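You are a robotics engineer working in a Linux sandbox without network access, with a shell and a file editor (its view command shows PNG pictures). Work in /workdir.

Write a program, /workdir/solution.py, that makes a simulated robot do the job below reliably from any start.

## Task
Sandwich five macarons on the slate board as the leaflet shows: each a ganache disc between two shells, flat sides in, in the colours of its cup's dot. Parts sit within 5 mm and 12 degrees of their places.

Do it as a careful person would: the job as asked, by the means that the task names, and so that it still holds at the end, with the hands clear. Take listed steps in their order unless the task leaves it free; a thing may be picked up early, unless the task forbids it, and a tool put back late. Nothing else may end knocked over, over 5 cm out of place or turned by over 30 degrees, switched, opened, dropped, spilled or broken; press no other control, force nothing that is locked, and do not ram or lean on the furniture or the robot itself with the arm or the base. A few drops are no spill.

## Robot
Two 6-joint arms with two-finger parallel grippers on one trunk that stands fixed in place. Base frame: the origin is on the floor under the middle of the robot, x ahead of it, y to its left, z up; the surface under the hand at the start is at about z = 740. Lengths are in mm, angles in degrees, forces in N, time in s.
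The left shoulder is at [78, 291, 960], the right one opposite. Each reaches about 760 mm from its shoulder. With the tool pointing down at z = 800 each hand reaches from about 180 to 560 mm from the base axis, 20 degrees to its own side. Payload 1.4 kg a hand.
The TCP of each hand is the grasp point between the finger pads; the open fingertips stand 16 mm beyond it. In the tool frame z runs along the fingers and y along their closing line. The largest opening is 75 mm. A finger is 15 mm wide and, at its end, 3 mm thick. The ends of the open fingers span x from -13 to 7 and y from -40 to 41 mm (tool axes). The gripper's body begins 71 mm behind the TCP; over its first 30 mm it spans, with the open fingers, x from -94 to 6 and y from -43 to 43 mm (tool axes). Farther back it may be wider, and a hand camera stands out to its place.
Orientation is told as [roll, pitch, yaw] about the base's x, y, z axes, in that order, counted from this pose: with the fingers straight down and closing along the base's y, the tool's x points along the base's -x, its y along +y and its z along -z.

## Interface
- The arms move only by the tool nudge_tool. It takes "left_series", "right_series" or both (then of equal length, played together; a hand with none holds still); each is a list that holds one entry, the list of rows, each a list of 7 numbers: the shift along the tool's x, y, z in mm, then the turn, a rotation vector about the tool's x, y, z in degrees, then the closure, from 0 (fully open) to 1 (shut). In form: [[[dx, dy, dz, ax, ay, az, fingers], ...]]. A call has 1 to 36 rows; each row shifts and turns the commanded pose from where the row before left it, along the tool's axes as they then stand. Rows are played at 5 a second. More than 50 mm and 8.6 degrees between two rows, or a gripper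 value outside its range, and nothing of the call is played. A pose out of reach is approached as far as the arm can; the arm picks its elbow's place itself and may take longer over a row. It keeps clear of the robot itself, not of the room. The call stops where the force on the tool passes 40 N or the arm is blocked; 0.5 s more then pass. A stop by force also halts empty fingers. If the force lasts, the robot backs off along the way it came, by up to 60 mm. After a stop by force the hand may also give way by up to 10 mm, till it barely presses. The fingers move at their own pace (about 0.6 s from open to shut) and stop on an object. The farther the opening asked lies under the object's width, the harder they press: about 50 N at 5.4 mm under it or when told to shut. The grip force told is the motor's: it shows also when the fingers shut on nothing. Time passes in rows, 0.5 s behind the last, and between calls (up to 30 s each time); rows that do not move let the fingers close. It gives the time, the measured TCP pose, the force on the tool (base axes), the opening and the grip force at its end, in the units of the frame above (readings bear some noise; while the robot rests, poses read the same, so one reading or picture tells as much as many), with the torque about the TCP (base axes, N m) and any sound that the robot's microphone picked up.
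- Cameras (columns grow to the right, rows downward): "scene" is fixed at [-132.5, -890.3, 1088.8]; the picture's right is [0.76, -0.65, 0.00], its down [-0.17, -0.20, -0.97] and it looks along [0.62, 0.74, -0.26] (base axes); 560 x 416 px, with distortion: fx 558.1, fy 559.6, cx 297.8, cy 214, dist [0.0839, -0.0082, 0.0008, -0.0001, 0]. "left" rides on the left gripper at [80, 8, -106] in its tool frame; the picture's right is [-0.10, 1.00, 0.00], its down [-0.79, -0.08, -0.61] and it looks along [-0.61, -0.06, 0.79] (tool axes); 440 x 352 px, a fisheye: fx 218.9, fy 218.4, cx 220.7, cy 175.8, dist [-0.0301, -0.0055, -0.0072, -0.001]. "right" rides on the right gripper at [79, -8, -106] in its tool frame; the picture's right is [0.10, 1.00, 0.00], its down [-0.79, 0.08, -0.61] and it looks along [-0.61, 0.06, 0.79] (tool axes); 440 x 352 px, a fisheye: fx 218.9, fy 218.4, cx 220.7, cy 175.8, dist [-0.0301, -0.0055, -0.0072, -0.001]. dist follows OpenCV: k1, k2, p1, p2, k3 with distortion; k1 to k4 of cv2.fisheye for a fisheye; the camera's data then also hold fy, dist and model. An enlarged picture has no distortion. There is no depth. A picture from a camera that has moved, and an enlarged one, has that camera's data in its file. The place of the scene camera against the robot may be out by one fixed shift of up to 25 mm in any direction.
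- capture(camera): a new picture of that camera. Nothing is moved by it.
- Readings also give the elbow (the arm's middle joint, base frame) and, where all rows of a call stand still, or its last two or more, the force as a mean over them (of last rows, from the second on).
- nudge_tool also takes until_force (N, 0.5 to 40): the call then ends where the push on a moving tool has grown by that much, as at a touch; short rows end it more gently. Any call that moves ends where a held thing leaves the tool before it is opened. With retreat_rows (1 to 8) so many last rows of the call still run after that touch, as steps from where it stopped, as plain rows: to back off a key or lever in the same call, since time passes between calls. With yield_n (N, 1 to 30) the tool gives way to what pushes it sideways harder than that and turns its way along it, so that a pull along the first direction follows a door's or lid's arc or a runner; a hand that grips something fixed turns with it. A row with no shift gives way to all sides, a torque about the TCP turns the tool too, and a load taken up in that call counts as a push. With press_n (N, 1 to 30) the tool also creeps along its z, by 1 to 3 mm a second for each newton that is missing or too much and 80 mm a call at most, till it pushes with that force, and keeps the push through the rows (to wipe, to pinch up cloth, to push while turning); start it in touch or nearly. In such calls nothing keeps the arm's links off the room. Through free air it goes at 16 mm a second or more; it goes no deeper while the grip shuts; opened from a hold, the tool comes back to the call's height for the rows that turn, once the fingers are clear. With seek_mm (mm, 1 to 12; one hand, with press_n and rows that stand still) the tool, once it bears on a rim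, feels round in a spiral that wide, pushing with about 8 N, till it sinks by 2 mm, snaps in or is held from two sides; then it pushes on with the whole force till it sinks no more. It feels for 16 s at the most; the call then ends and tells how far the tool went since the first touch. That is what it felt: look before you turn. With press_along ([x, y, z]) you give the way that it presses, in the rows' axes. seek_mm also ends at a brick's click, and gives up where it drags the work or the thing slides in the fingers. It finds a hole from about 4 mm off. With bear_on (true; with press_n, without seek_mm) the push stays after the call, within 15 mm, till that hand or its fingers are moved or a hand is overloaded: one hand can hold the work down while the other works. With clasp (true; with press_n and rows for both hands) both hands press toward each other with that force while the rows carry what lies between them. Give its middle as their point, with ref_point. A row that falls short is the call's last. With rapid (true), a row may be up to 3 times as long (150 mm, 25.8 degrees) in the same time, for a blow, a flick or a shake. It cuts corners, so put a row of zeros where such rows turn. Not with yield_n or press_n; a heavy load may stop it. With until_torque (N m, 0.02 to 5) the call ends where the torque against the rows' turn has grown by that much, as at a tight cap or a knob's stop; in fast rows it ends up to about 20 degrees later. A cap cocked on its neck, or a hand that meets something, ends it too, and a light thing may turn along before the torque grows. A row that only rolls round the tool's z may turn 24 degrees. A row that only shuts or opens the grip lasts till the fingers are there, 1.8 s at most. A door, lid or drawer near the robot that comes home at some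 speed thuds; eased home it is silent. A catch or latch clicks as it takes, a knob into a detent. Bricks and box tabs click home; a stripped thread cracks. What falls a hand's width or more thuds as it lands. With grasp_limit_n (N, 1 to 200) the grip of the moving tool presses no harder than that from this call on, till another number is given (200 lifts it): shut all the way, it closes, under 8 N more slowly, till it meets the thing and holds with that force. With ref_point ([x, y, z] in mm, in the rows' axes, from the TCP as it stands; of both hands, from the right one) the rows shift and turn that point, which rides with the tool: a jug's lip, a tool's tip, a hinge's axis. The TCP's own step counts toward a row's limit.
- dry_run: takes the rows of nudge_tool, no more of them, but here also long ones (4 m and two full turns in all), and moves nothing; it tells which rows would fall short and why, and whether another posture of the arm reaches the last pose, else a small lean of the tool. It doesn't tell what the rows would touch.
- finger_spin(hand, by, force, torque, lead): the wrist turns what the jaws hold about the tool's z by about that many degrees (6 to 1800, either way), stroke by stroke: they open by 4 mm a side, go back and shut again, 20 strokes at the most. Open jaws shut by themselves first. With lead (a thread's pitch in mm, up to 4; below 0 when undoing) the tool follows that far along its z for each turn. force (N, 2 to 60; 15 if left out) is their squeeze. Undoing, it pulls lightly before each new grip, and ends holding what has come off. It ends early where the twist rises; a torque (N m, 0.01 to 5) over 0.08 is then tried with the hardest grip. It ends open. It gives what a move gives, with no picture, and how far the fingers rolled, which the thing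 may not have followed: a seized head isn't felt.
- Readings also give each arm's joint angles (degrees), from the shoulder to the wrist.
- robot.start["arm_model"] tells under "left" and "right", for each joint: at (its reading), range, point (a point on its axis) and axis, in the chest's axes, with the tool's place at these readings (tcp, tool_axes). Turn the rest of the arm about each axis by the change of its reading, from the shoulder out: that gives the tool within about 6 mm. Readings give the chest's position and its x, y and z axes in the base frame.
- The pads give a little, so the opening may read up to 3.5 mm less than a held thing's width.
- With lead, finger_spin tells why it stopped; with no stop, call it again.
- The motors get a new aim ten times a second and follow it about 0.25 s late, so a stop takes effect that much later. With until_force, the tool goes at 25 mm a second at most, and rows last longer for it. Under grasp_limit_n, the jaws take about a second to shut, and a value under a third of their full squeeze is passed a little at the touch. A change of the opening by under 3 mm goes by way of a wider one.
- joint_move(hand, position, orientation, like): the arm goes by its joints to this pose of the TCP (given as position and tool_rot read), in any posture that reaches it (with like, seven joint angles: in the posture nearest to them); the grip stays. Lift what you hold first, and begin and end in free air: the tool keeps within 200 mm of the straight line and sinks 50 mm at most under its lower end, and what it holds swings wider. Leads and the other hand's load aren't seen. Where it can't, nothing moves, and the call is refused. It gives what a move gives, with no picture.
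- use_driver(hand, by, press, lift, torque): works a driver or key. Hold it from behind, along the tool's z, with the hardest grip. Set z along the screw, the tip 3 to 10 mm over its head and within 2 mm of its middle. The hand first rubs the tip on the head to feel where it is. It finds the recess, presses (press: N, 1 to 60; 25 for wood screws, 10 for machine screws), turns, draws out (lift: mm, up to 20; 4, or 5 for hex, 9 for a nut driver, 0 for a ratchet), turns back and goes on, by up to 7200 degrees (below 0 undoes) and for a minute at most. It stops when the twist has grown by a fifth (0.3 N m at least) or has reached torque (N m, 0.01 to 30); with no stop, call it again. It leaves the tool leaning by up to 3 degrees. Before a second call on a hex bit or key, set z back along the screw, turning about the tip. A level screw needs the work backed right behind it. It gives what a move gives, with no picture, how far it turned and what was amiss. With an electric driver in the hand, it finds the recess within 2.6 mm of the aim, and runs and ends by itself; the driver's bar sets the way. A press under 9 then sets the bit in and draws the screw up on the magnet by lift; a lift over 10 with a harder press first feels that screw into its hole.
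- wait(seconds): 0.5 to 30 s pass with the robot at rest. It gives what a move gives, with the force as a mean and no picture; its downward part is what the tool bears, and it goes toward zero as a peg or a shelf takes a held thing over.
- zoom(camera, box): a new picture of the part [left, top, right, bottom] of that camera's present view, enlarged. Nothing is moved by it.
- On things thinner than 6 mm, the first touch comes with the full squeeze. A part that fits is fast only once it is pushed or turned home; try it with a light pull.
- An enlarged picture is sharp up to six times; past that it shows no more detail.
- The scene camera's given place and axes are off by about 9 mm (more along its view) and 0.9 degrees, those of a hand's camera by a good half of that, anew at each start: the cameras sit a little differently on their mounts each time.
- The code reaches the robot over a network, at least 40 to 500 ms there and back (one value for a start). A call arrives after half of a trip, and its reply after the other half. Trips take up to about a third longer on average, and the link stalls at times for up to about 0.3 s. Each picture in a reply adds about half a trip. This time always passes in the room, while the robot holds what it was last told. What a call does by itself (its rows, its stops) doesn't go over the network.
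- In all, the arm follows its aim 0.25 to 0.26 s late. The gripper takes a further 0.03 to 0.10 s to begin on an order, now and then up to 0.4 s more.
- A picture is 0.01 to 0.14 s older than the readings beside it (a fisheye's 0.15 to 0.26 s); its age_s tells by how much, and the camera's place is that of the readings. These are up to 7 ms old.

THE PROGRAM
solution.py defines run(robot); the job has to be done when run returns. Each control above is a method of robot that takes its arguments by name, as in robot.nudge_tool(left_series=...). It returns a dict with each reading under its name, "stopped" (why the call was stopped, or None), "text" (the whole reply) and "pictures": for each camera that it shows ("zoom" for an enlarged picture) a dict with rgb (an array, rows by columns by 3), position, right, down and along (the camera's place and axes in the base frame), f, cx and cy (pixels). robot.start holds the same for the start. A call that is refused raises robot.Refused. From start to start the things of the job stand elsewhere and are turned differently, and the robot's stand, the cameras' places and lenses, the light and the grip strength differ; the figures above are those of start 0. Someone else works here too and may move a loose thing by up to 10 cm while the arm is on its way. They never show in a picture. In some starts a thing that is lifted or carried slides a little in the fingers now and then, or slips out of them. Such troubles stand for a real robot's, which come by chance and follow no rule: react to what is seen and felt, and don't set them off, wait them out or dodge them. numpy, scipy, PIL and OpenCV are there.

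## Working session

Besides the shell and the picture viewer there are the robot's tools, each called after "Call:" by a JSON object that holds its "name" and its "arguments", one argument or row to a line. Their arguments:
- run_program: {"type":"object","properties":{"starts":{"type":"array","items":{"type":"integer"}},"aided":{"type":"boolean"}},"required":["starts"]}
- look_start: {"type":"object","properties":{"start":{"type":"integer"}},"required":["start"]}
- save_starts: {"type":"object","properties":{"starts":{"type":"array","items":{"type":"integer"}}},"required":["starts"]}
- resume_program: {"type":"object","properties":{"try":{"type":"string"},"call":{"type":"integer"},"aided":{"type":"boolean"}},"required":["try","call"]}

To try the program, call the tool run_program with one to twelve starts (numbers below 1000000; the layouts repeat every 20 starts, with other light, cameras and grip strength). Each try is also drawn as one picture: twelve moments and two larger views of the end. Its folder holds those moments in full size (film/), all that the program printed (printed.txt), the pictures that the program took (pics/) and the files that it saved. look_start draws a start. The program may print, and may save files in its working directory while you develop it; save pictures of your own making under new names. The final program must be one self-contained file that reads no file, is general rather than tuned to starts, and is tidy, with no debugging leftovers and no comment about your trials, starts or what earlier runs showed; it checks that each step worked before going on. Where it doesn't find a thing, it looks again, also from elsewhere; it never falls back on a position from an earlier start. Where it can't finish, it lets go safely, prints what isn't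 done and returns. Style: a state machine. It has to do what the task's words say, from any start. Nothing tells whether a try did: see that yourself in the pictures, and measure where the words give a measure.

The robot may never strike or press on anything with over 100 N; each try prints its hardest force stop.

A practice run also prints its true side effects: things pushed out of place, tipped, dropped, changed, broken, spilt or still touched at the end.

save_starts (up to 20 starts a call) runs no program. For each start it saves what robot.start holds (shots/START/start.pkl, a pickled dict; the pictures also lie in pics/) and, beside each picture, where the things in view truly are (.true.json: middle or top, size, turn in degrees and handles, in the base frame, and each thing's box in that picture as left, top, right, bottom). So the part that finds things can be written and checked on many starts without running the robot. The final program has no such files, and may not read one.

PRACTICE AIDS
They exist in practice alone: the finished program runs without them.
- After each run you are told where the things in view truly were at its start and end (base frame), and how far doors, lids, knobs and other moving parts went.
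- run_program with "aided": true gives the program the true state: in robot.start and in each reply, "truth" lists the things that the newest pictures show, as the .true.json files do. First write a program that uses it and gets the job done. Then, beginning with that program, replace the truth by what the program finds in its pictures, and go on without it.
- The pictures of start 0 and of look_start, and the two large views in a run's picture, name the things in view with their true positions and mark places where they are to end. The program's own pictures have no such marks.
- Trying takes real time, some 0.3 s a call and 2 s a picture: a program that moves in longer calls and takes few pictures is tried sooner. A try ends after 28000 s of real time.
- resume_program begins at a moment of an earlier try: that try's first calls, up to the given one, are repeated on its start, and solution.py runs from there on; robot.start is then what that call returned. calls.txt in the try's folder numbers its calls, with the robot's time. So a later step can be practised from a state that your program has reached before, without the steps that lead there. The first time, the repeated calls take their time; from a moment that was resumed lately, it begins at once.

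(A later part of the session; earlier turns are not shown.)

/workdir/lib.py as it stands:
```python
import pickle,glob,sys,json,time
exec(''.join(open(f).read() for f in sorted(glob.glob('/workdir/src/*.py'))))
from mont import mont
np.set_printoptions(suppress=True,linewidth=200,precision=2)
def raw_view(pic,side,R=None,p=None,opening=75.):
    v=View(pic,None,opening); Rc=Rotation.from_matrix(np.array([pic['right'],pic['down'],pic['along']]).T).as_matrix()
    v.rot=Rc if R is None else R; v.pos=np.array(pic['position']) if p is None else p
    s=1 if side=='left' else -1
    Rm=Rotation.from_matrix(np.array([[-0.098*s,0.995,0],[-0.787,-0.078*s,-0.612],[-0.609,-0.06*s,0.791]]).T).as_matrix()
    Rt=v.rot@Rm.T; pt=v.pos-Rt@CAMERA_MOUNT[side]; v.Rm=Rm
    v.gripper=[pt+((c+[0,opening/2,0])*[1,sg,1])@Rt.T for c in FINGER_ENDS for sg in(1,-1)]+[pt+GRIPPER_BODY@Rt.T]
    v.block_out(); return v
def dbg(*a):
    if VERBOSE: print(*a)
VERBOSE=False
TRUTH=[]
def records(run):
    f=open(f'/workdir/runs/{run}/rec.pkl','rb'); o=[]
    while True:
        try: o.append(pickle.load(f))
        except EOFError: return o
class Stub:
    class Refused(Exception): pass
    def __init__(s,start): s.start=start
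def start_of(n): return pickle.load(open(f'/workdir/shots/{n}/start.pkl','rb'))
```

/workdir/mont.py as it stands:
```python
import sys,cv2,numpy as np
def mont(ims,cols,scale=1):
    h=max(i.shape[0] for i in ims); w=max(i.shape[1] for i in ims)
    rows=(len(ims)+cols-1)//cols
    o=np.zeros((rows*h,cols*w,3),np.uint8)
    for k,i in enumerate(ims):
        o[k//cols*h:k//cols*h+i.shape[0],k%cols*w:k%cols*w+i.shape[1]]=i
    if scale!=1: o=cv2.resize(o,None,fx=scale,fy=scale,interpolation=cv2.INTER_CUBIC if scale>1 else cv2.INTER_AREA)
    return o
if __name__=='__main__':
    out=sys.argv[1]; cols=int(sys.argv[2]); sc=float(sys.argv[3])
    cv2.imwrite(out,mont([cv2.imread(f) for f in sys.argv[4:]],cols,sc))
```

Call:
{"name": "run_program", "arguments": {
  "starts": [0,3,8,13,15,6],
  "aided": true
}}

```text
start 0: the program ran to its end; ended at 56 s after 35 calls; force stops 0; side effects: none; picture: runs/008_start0/film.png
truly, at the start (base frame, mm): slate board middle [382.0, -238.0, 749.0], turned -107.0 degrees; green shell middle [515.0, 88.0, 749.0], turned 85.0 degrees; chocolate ganache disc middle [464.0, -582.0, 748.0], turned -105.0 degrees; green shell middle [522.0, 156.0, 749.0], turned -95.0 degrees; yellow shell middle [315.0, 108.0, 749.0], turned 85.0 degrees; mango ganache disc middle [401.0, -506.0, 748.0], turned -103.0 degrees; yellow shell middle [322.0, 175.0, 749.0], turned -95.0 degrees; purple shell middle [449.0, 95.0, 749.0], turned 85.0 degrees; vanilla ganache disc middle [399.0, -564.0, 748.0], turned -105.0 degrees; purple shell middle [455.0, 162.0, 749.0], turned -95.0 degrees; brown shell middle [582.0, 82.0, 749.0], turned 85.0 degrees; caramel ganache disc middle [546.0, -535.0, 748.0], turned -105.0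 degrees; brown shell middle [589.0, 150.0, 749.0], turned -95.0 degrees; blue shell middle [382.0, 101.0, 749.0], turned 85.0 degrees; raspberry ganache disc middle [481.0, -518.0, 748.0], turned -105.0 degrees; blue shell middle [388.0, 169.0, 749.0], turned -95.0 degrees
truly, at the end (base frame, mm): slate board middle [382.0, -238.0, 749.0], turned -107.0 degrees; green shell middle [515.0, 88.0, 749.0], turned 85.0 degrees; chocolate ganache disc middle [464.0, -582.0, 748.0], turned -105.0 degrees; green shell middle [522.0, 156.0, 749.0], turned -95.0 degrees; yellow shell middle [315.0, 108.0, 749.0], turned 85.0 degrees; mango ganache disc middle [401.0, -506.0, 748.0], turned -103.0 degrees; yellow shell middle [322.0, 175.0, 749.0], turned -95.0 degrees; purple shell middle [449.0, 95.0, 749.0], turned 85.0 degrees; vanilla ganache disc middle [399.0, -564.0, 748.0], turned -105.0 degrees; purple shell middle [455.0, 162.0, 749.0], turned -95.0 degrees; brown shell middle [582.0, 82.0, 749.0], turned 85.0 degrees; caramel ganache disc middle [546.0, -535.0, 748.0], turned -105.0 degrees; brown shell middle [589.0, 150.0, 749.0], turned -95.0 degrees; blue shell middle [382.0, 101.0, 749.0], turned 85.0 degrees; raspberry ganache disc middle [481.0, -518.0, 748.0], turned -105.0 degrees; blue shell middle [388.0, 169.0, 749.0], turned -95.0 degrees

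start 3: the program ran to its end; ended at 62 s after 35 calls; force stops 0; side effects: none; picture: runs/008_start3/film.png
truly, at the start (base frame, mm): slate board middle [432.0, -184.0, 749.0], turned 83.0 degrees; green shell middle [617.0, 113.0, 749.0], turned 99.0 degrees; chocolate ganache disc middle [448.0, -533.0, 748.0], turned -101.0 degrees; green shell middle [607.0, 180.0, 749.0], turned -81.0 degrees; yellow shell middle [418.0, 83.0, 749.0], turned 99.0 degrees; mango ganache disc middle [394.0, -456.0, 748.0], turned -101.0 degrees; yellow shell middle [408.0, 150.0, 749.0], turned -81.0 degrees; purple shell middle [551.0, 103.0, 749.0], turned 99.0 degrees; vanilla ganache disc middle [382.0, -521.0, 748.0], turned -101.0 degrees; purple shell middle [540.0, 170.0, 749.0], turned -81.0 degrees; brown shell middle [683.0, 123.0, 749.0], turned 99.0 degrees; caramel ganache disc middle [526.0, -480.0, 748.0], turned -101.0 degrees; brown shell middle [673.0, 190.0, 749.0], turned -81.0 degrees; blue shell middle [484.0, 93.0, 749.0], turned 99.0 degrees; raspberry ganache disc middle [467.0, -479.0, 748.0], turned 78.0 degrees; blue shell middle [459.0, 170.0, 749.0], turned 96.0 degrees
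truly, at the end (base frame, mm): slate board middle [432.0, -184.0, 749.0], turned 83.0 degrees; green shell middle [617.0, 113.0, 749.0], turned 99.0 degrees; chocolate ganache disc middle [448.0, -533.0, 748.0], turned -101.0 degrees; green shell middle [607.0, 180.0, 749.0], turned -81.0 degrees; yellow shell middle [418.0, 83.0, 749.0], turned 99.0 degrees; mango ganache disc middle [394.0, -456.0, 748.0], turned -101.0 degrees; yellow shell middle [408.0, 150.0, 749.0], turned -81.0 degrees; purple shell middle [551.0, 103.0, 749.0], turned 99.0 degrees; vanilla ganache disc middle [382.0, -521.0, 748.0], turned -101.0 degrees; purple shell middle [540.0, 170.0, 749.0], turned -81.0 degrees; brown shell middle [683.0, 123.0, 749.0], turned 99.0 degrees; caramel ganache disc middle [526.0, -480.0, 748.0], turned -101.0 degrees; brown shell middle [673.0, 190.0, 749.0], turned -81.0 degrees; blue shell middle [484.0, 93.0, 749.0], turned 99.0 degrees; raspberry ganache disc middle [467.0, -479.0, 748.0], turned 78.0 degrees; blue shell middle [459.0, 170.0, 749.0], turned 96.0 degrees

start 8: the program ran to its end; ended at 47 s after 35 calls; force stops 0; side effects: none; picture: runs/008_start8/film.png
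truly, at the start (base frame, mm): slate board middle [312.0, -147.0, 749.0], turned -71.0 degrees; green shell middle [467.0, 145.0, 749.0], turned 83.0 degrees; chocolate ganache disc middle [297.0, -542.0, 748.0], turned -90.0 degrees; green shell middle [476.0, 212.0, 749.0], turned -97.0 degrees; yellow shell middle [268.0, 170.0, 749.0], turned 83.0 degrees; mango ganache disc middle [228.0, -490.0, 748.0], turned -94.0 degrees; yellow shell middle [276.0, 237.0, 749.0], turned -97.0 degrees; purple shell middle [401.0, 153.0, 749.0], turned 83.0 degrees; vanilla ganache disc middle [230.0, -542.0, 748.0], turned -90.0 degrees; purple shell middle [409.0, 221.0, 749.0], turned -97.0 degrees; brown shell middle [534.0, 136.0, 749.0], turned 83.0 degrees; caramel ganache disc middle [364.0, -476.0, 748.0], turned -90.0 degrees; brown shell middle [542.0, 204.0, 749.0], turned -97.0 degrees; blue shell middle [334.0, 161.0, 749.0], turned 83.0 degrees; raspberry ganache disc middle [297.0, -476.0, 748.0], turned -90.0 degrees; blue shell middle [343.0, 229.0, 749.0], turned -97.0 degrees
truly, at the end (base frame, mm): slate board middle [312.0, -147.0, 749.0], turned -71.0 degrees; green shell middle [467.0, 145.0, 749.0], turned 83.0 degrees; chocolate ganache disc middle [297.0, -542.0, 748.0], turned -90.0 degrees; green shell middle [476.0, 212.0, 749.0], turned -97.0 degrees; yellow shell middle [268.0, 170.0, 749.0], turned 83.0 degrees; mango ganache disc middle [228.0, -490.0, 748.0], turned -94.0 degrees; yellow shell middle [276.0, 237.0, 749.0], turned -97.0 degrees; purple shell middle [401.0, 153.0, 749.0], turned 83.0 degrees; vanilla ganache disc middle [230.0, -542.0, 748.0], turned -90.0 degrees; purple shell middle [409.0, 221.0, 749.0], turned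 -97.0 degrees; brown shell middle [534.0, 136.0, 749.0], turned 83.0 degrees; caramel ganache disc middle [364.0, -476.0, 748.0], turned -90.0 degrees; brown shell middle [542.0, 204.0, 749.0], turned -97.0 degrees; blue shell middle [334.0, 161.0, 749.0], turned 83.0 degrees; raspberry ganache disc middle [297.0, -476.0, 748.0], turned -90.0 degrees; blue shell middle [343.0, 229.0, 749.0], turned -97.0 degrees

start 13: the program ran to its end; ended at 58 s after 35 calls; force stops 0; side effects: none; picture: runs/008_start13/film.png
truly, at the start (base frame, mm): slate board middle [339.0, -118.0, 749.0], turned -87.0 degrees; green shell middle [418.0, 216.0, 749.0], turned 86.0 degrees; chocolate ganache disc middle [424.0, -485.0, 748.0], turned -93.0 degrees; green shell middle [422.0, 301.0, 749.0], turned 63.0 degrees; yellow shell middle [218.0, 229.0, 749.0], turned 86.0 degrees; mango ganache disc middle [361.0, -415.0, 748.0], turned -93.0 degrees; yellow shell middle [222.0, 297.0, 749.0], turned -94.0 degrees; purple shell middle [351.0, 221.0, 749.0], turned 86.0 degrees; vanilla ganache disc middle [357.0, -481.0, 748.0], turned -93.0 degrees; purple shell middle [356.0, 288.0, 749.0], turned -94.0 degrees; brown shell middle [485.0, 212.0, 749.0], turned 86.0 degrees; caramel ganache disc middle [494.0, -422.0, 748.0], turned -93.0 degrees; brown shell middle [490.0, 280.0, 749.0], turned -94.0 degrees; blue shell middle [285.0, 225.0, 749.0], turned 86.0 degrees; raspberry ganache disc middle [428.0, -419.0, 748.0], turned -93.0 degrees; blue shell middle [289.0, 293.0, 749.0], turned -94.0 degrees
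truly, at the end (base frame, mm): slate board middle [339.0, -118.0, 749.0], turned -87.0 degrees; green shell middle [418.0, 216.0, 749.0], turned 86.0 degrees; chocolate ganache disc middle [424.0, -485.0, 748.0], turned -93.0 degrees; green shell middle [422.0, 301.0, 749.0], turned 63.0 degrees; yellow shell middle [218.0, 229.0, 749.0], turned 86.0 degrees; mango ganache disc middle [361.0, -415.0, 748.0], turned -93.0 degrees; yellow shell middle [222.0, 297.0, 749.0], turned -94.0 degrees; purple shell middle [351.0, 221.0, 749.0], turned 86.0 degrees; vanilla ganache disc middle [357.0, -481.0, 748.0], turned -93.0 degrees; purple shell middle [356.0, 288.0, 749.0], turned -94.0 degrees; brown shell middle [485.0, 212.0, 749.0], turned 86.0 degrees; caramel ganache disc middle [494.0, -422.0, 748.0], turned -93.0 degrees; brown shell middle [490.0, 280.0, 749.0], turned -94.0 degrees; blue shell middle [285.0, 225.0, 749.0], turned 86.0 degrees; raspberry ganache disc middle [428.0, -419.0, 748.0], turned -93.0 degrees; blue shell middle [289.0, 293.0, 749.0], turned -94.0 degrees

start 15: the program ran to its end; ended at 48 s after 35 calls; force stops 0; side effects: none; picture: runs/008_start15/film.png
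truly, at the start (base frame, mm): slate board middle [474.0, -255.0, 749.0], turned -91.0 degrees; green shell middle [602.0, 44.0, 749.0], turned 92.0 degrees; chocolate ganache disc middle [512.0, -638.0, 748.0], turned -92.0 degrees; green shell middle [600.0, 112.0, 749.0], turned -88.0 degrees; yellow shell middle [402.0, 37.0, 749.0], turned 92.0 degrees; mango ganache disc middle [453.0, -554.0, 748.0], turned 163.0 degrees; yellow shell middle [399.0, 105.0, 749.0], turned -88.0 degrees; purple shell middle [536.0, 42.0, 749.0], turned 92.0 degrees; vanilla ganache disc middle [445.0, -636.0, 748.0], turned -92.0 degrees; purple shell middle [533.0, 110.0, 749.0], turned -88.0 degrees; brown shell middle [669.0, 47.0, 749.0], turned 92.0 degrees; caramel ganache disc middle [581.0, -575.0, 748.0], turned -92.0 degrees; brown shell middle [667.0, 115.0, 749.0], turned -88.0 degrees; blue shell middle [469.0, 39.0, 749.0], turned 92.0 degrees; raspberry ganache disc middle [515.0, -572.0, 748.0], turned -92.0 degrees; blue shell middle [466.0, 107.0, 749.0], turned -88.0 degrees
truly, at the end (base frame, mm): slate board middle [474.0, -255.0, 749.0], turned -91.0 degrees; green shell middle [602.0, 44.0, 749.0], turned 92.0 degrees; chocolate ganache disc middle [512.0, -638.0, 748.0], turned -92.0 degrees; green shell middle [600.0, 112.0, 749.0], turned -88.0 degrees; yellow shell middle [402.0, 37.0, 749.0], turned 92.0 degrees; mango ganache disc middle [453.0, -554.0, 748.0], turned 163.0 degrees; yellow shell middle [399.0, 105.0, 749.0], turned -88.0 degrees; purple shell middle [536.0, 42.0, 749.0], turned 92.0 degrees; vanilla ganache disc middle [445.0, -636.0, 748.0], turned -92.0 degrees; purple shell middle [533.0, 110.0, 749.0], turned -88.0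 degrees; brown shell middle [669.0, 47.0, 749.0], turned 92.0 degrees; caramel ganache disc middle [581.0, -575.0, 748.0], turned -92.0 degrees; brown shell middle [667.0, 115.0, 749.0], turned -88.0 degrees; blue shell middle [469.0, 39.0, 749.0], turned 92.0 degrees; raspberry ganache disc middle [515.0, -572.0, 748.0], turned -92.0 degrees; blue shell middle [466.0, 107.0, 749.0], turned -88.0 degrees

start 6: the program ran to its end; ended at 52 s after 35 calls; force stops 0; side effects: none; picture: runs/008_start6/film.png
truly, at the start (base frame, mm): slate board middle [322.0, -170.0, 749.0], turned 106.0 degrees; green shell middle [547.0, 89.0, 749.0], turned 94.0 degrees; chocolate ganache disc middle [421.0, -598.0, 748.0], turned -91.0 degrees; green shell middle [543.0, 156.0, 749.0], turned -86.0 degrees; yellow shell middle [347.0, 75.0, 749.0], turned 94.0 degrees; mango ganache disc middle [356.0, -530.0, 748.0], turned -91.0 degrees; yellow shell middle [342.0, 143.0, 749.0], turned -86.0 degrees; purple shell middle [481.0, 84.0, 749.0], turned 94.0 degrees; vanilla ganache disc middle [354.0, -596.0, 748.0], turned -91.0 degrees; purple shell middle [476.0, 152.0, 749.0], turned -86.0 degrees; brown shell middle [614.0, 93.0, 749.0], turned 94.0 degrees; caramel ganache disc middle [486.0, -523.0, 748.0], turned 11.0 degrees; brown shell middle [610.0, 161.0, 749.0], turned -86.0 degrees; blue shell middle [414.0, 80.0, 749.0], turned 94.0 degrees; raspberry ganache disc middle [429.0, -523.0, 748.0], turned 90.0 degrees; blue shell middle [409.0, 147.0, 749.0], turned -86.0 degrees
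truly, at the end (base frame, mm): slate board middle [322.0, -170.0, 749.0], turned 106.0 degrees; green shell middle [547.0, 89.0, 749.0], turned 94.0 degrees; chocolate ganache disc middle [421.0, -598.0, 748.0], turned -91.0 degrees; green shell middle [543.0, 156.0, 749.0], turned -86.0 degrees; yellow shell middle [347.0, 75.0, 749.0], turned 94.0 degrees; mango ganache disc middle [356.0, -530.0, 748.0], turned -91.0 degrees; yellow shell middle [342.0, 143.0, 749.0], turned -86.0 degrees; purple shell middle [481.0, 84.0, 749.0], turned 94.0 degrees; vanilla ganache disc middle [354.0, -596.0, 748.0], turned -91.0 degrees; purple shell middle [476.0, 152.0, 749.0], turned -86.0 degrees; brown shell middle [614.0, 93.0, 749.0], turned 94.0 degrees; caramel ganache disc middle [486.0, -523.0, 748.0], turned 11.0 degrees; brown shell middle [610.0, 161.0, 749.0], turned -86.0 degrees; blue shell middle [414.0, 80.0, 749.0], turned 94.0 degrees; raspberry ganache disc middle [429.0, -523.0, 748.0], turned 90.0 degrees; blue shell middle [409.0, 147.0, 749.0], turned -86.0 degrees
```

```bash
cd /workdir; ls runs; tail -qn1 runs/008*/log.txt; cat runs/008_start0/log.txt | head -40
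```

```text
002_start6
003_start0
004_start1
004_start4
005_start7
006_start1
007_start13
008_start0
008_start13
008_start15
008_start3
008_start6
008_start8
real 64.00653624534607 cpu 0.613812428 ended Tue Dec 22 22:00:24 2026
real 71.39353394508362 cpu 0.651542552 ended Tue Dec 22 22:00:00 2026
real 60.54076647758484 cpu 0.6076458299999999 ended Tue Dec 22 22:00:19 2026
real 68.88974237442017 cpu 0.615581448 ended Tue Dec 22 21:59:59 2026
real 63.994367361068726 cpu 0.64564645 ended Tue Dec 22 21:59:52 2026
real 58.6920440196991 cpu 0.60699752 ended Tue Dec 22 21:59:50 2026
 move l 11 {} t 3.1 F [-1.3, -1.7, -1.0] w 74.9 0.0  
   to [203. 505. 965.] 55 0 miss [-1.8 -0.5 -0.1] [0.3 0.7 0.3]
 move r 13 {} t 6.4 F [0.5, -1.4, 1.0] w 74.9 0.0  
   to [ 340. -420.  950.] -15 55 miss [-2.  -0.5 -1.6] [-0.2  0.9  0. ]
 pic 3 capture right
 pic 4 zoom right
 move r 10 {} t 10.0 F [-0.3, 0.5, 0.0] w 74.9 0.0  
   to [ 290. -470.  880.] -25 15 miss [5.4 1.4 0.8] [ 0.4 -1.6 -0.2]
 pic 6 capture right
 move r 7 {} t 12.7 F [-0.2, -1.7, 1.3] w 74.9 0.1  
   to [ 300. -340.  860.] -40 30 miss [-4.8  1.8 -1.9] [0.2 1.3 0.7]
 pic 8 capture right
 pic 9 zoom right
 move r 11 {} t 16.4 F [-1.4, -0.6, -0.3] w 74.9 0.1  
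   to [ 270. -240.  890.] 5 10 miss [ 3.9 -3.  -0. ] [-0.6 -0.8 -1.1]
 pic 11 capture right
 move r 8 {} t 19.1 F [0.7, 1.0, 0.2] w 74.9 0.0  
   to [ 300. -200.  860.] 25 30 miss [-3.6 -0.   0.9] [-0.   0.7 -0.1]
 pic 13 capture right
 pic 14 zoom right
 move r 7 {} t 22.1 F [-1.1, -0.7, -0.6] w 74.9 0.1  
   to [300. -60. 870.] 50 25 miss [0.8 1.1 0.9] [ 0.4 -0.7  0.1]
 pic 16 capture right
 move r 14 {} t 26.0 F [-1.1, -1.2, -0.8] w 74.9 0.0  
   to [300. -90. 880.] -10 5 miss [0.3 1.6 0.1] [0.4 0.1 0.8]
 pic 18 capture right
 move r 12 {} t 29.6 F [-1.4, 1.3, -1.2] w 74.9 0.1  
   to [ 265. -443.  965.] -35 0 miss [-2.3 -2.7  2.3] [-1.   0.1 -1. ]
 move l 17 {} t 33.8 F [0.0, 0.4, 0.6] w 74.9 0.0  
   to [340. 270. 950.] -5 55 miss [-1.5 -1.8  0.6] [-0.9 -0.1 -0.3]
 pic 21 capture left
 pic 22 zoom left
 move l 10 {} t 37.3 F [-1.0, 0.5, 1.0] w 74.9 0.0  
   to [290. 200. 880.] -10 15 miss [3.9 3.5 0.2] [ 1.1 -1.2 -0.3]
 pic 24 capture left
 move l 8 {} t 40.2 F [-0.3, -1.1, 0.3] w 74.9 0.0  
   to [300. 330. 860.] -40 30 miss [-2.6  1.6  0.2] [0.  0.7 1.1]
 pic 26 capture left
 pic 27 zoom left
 move l 11 {} t 44.0 F [-1.3, 1.1, -0.1] w 74.9 0.1  
```

```bash
cd /workdir && cat > t10.py <<'EOF'
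from lib import *
ims=[]
for run in sys.argv[1:]:
    for n,kw,r in records(run):
        if n=='capture': ims.append(list(r['pictures'].values())[0]['rgb'][...,::-1])
    ims.append(ims[-1]*0)
cv2.imwrite('v/a.png',mont(ims,7,0.62))
EOF
python3 t10.py 008_start3 008_start8
```

```text
(no output)
```

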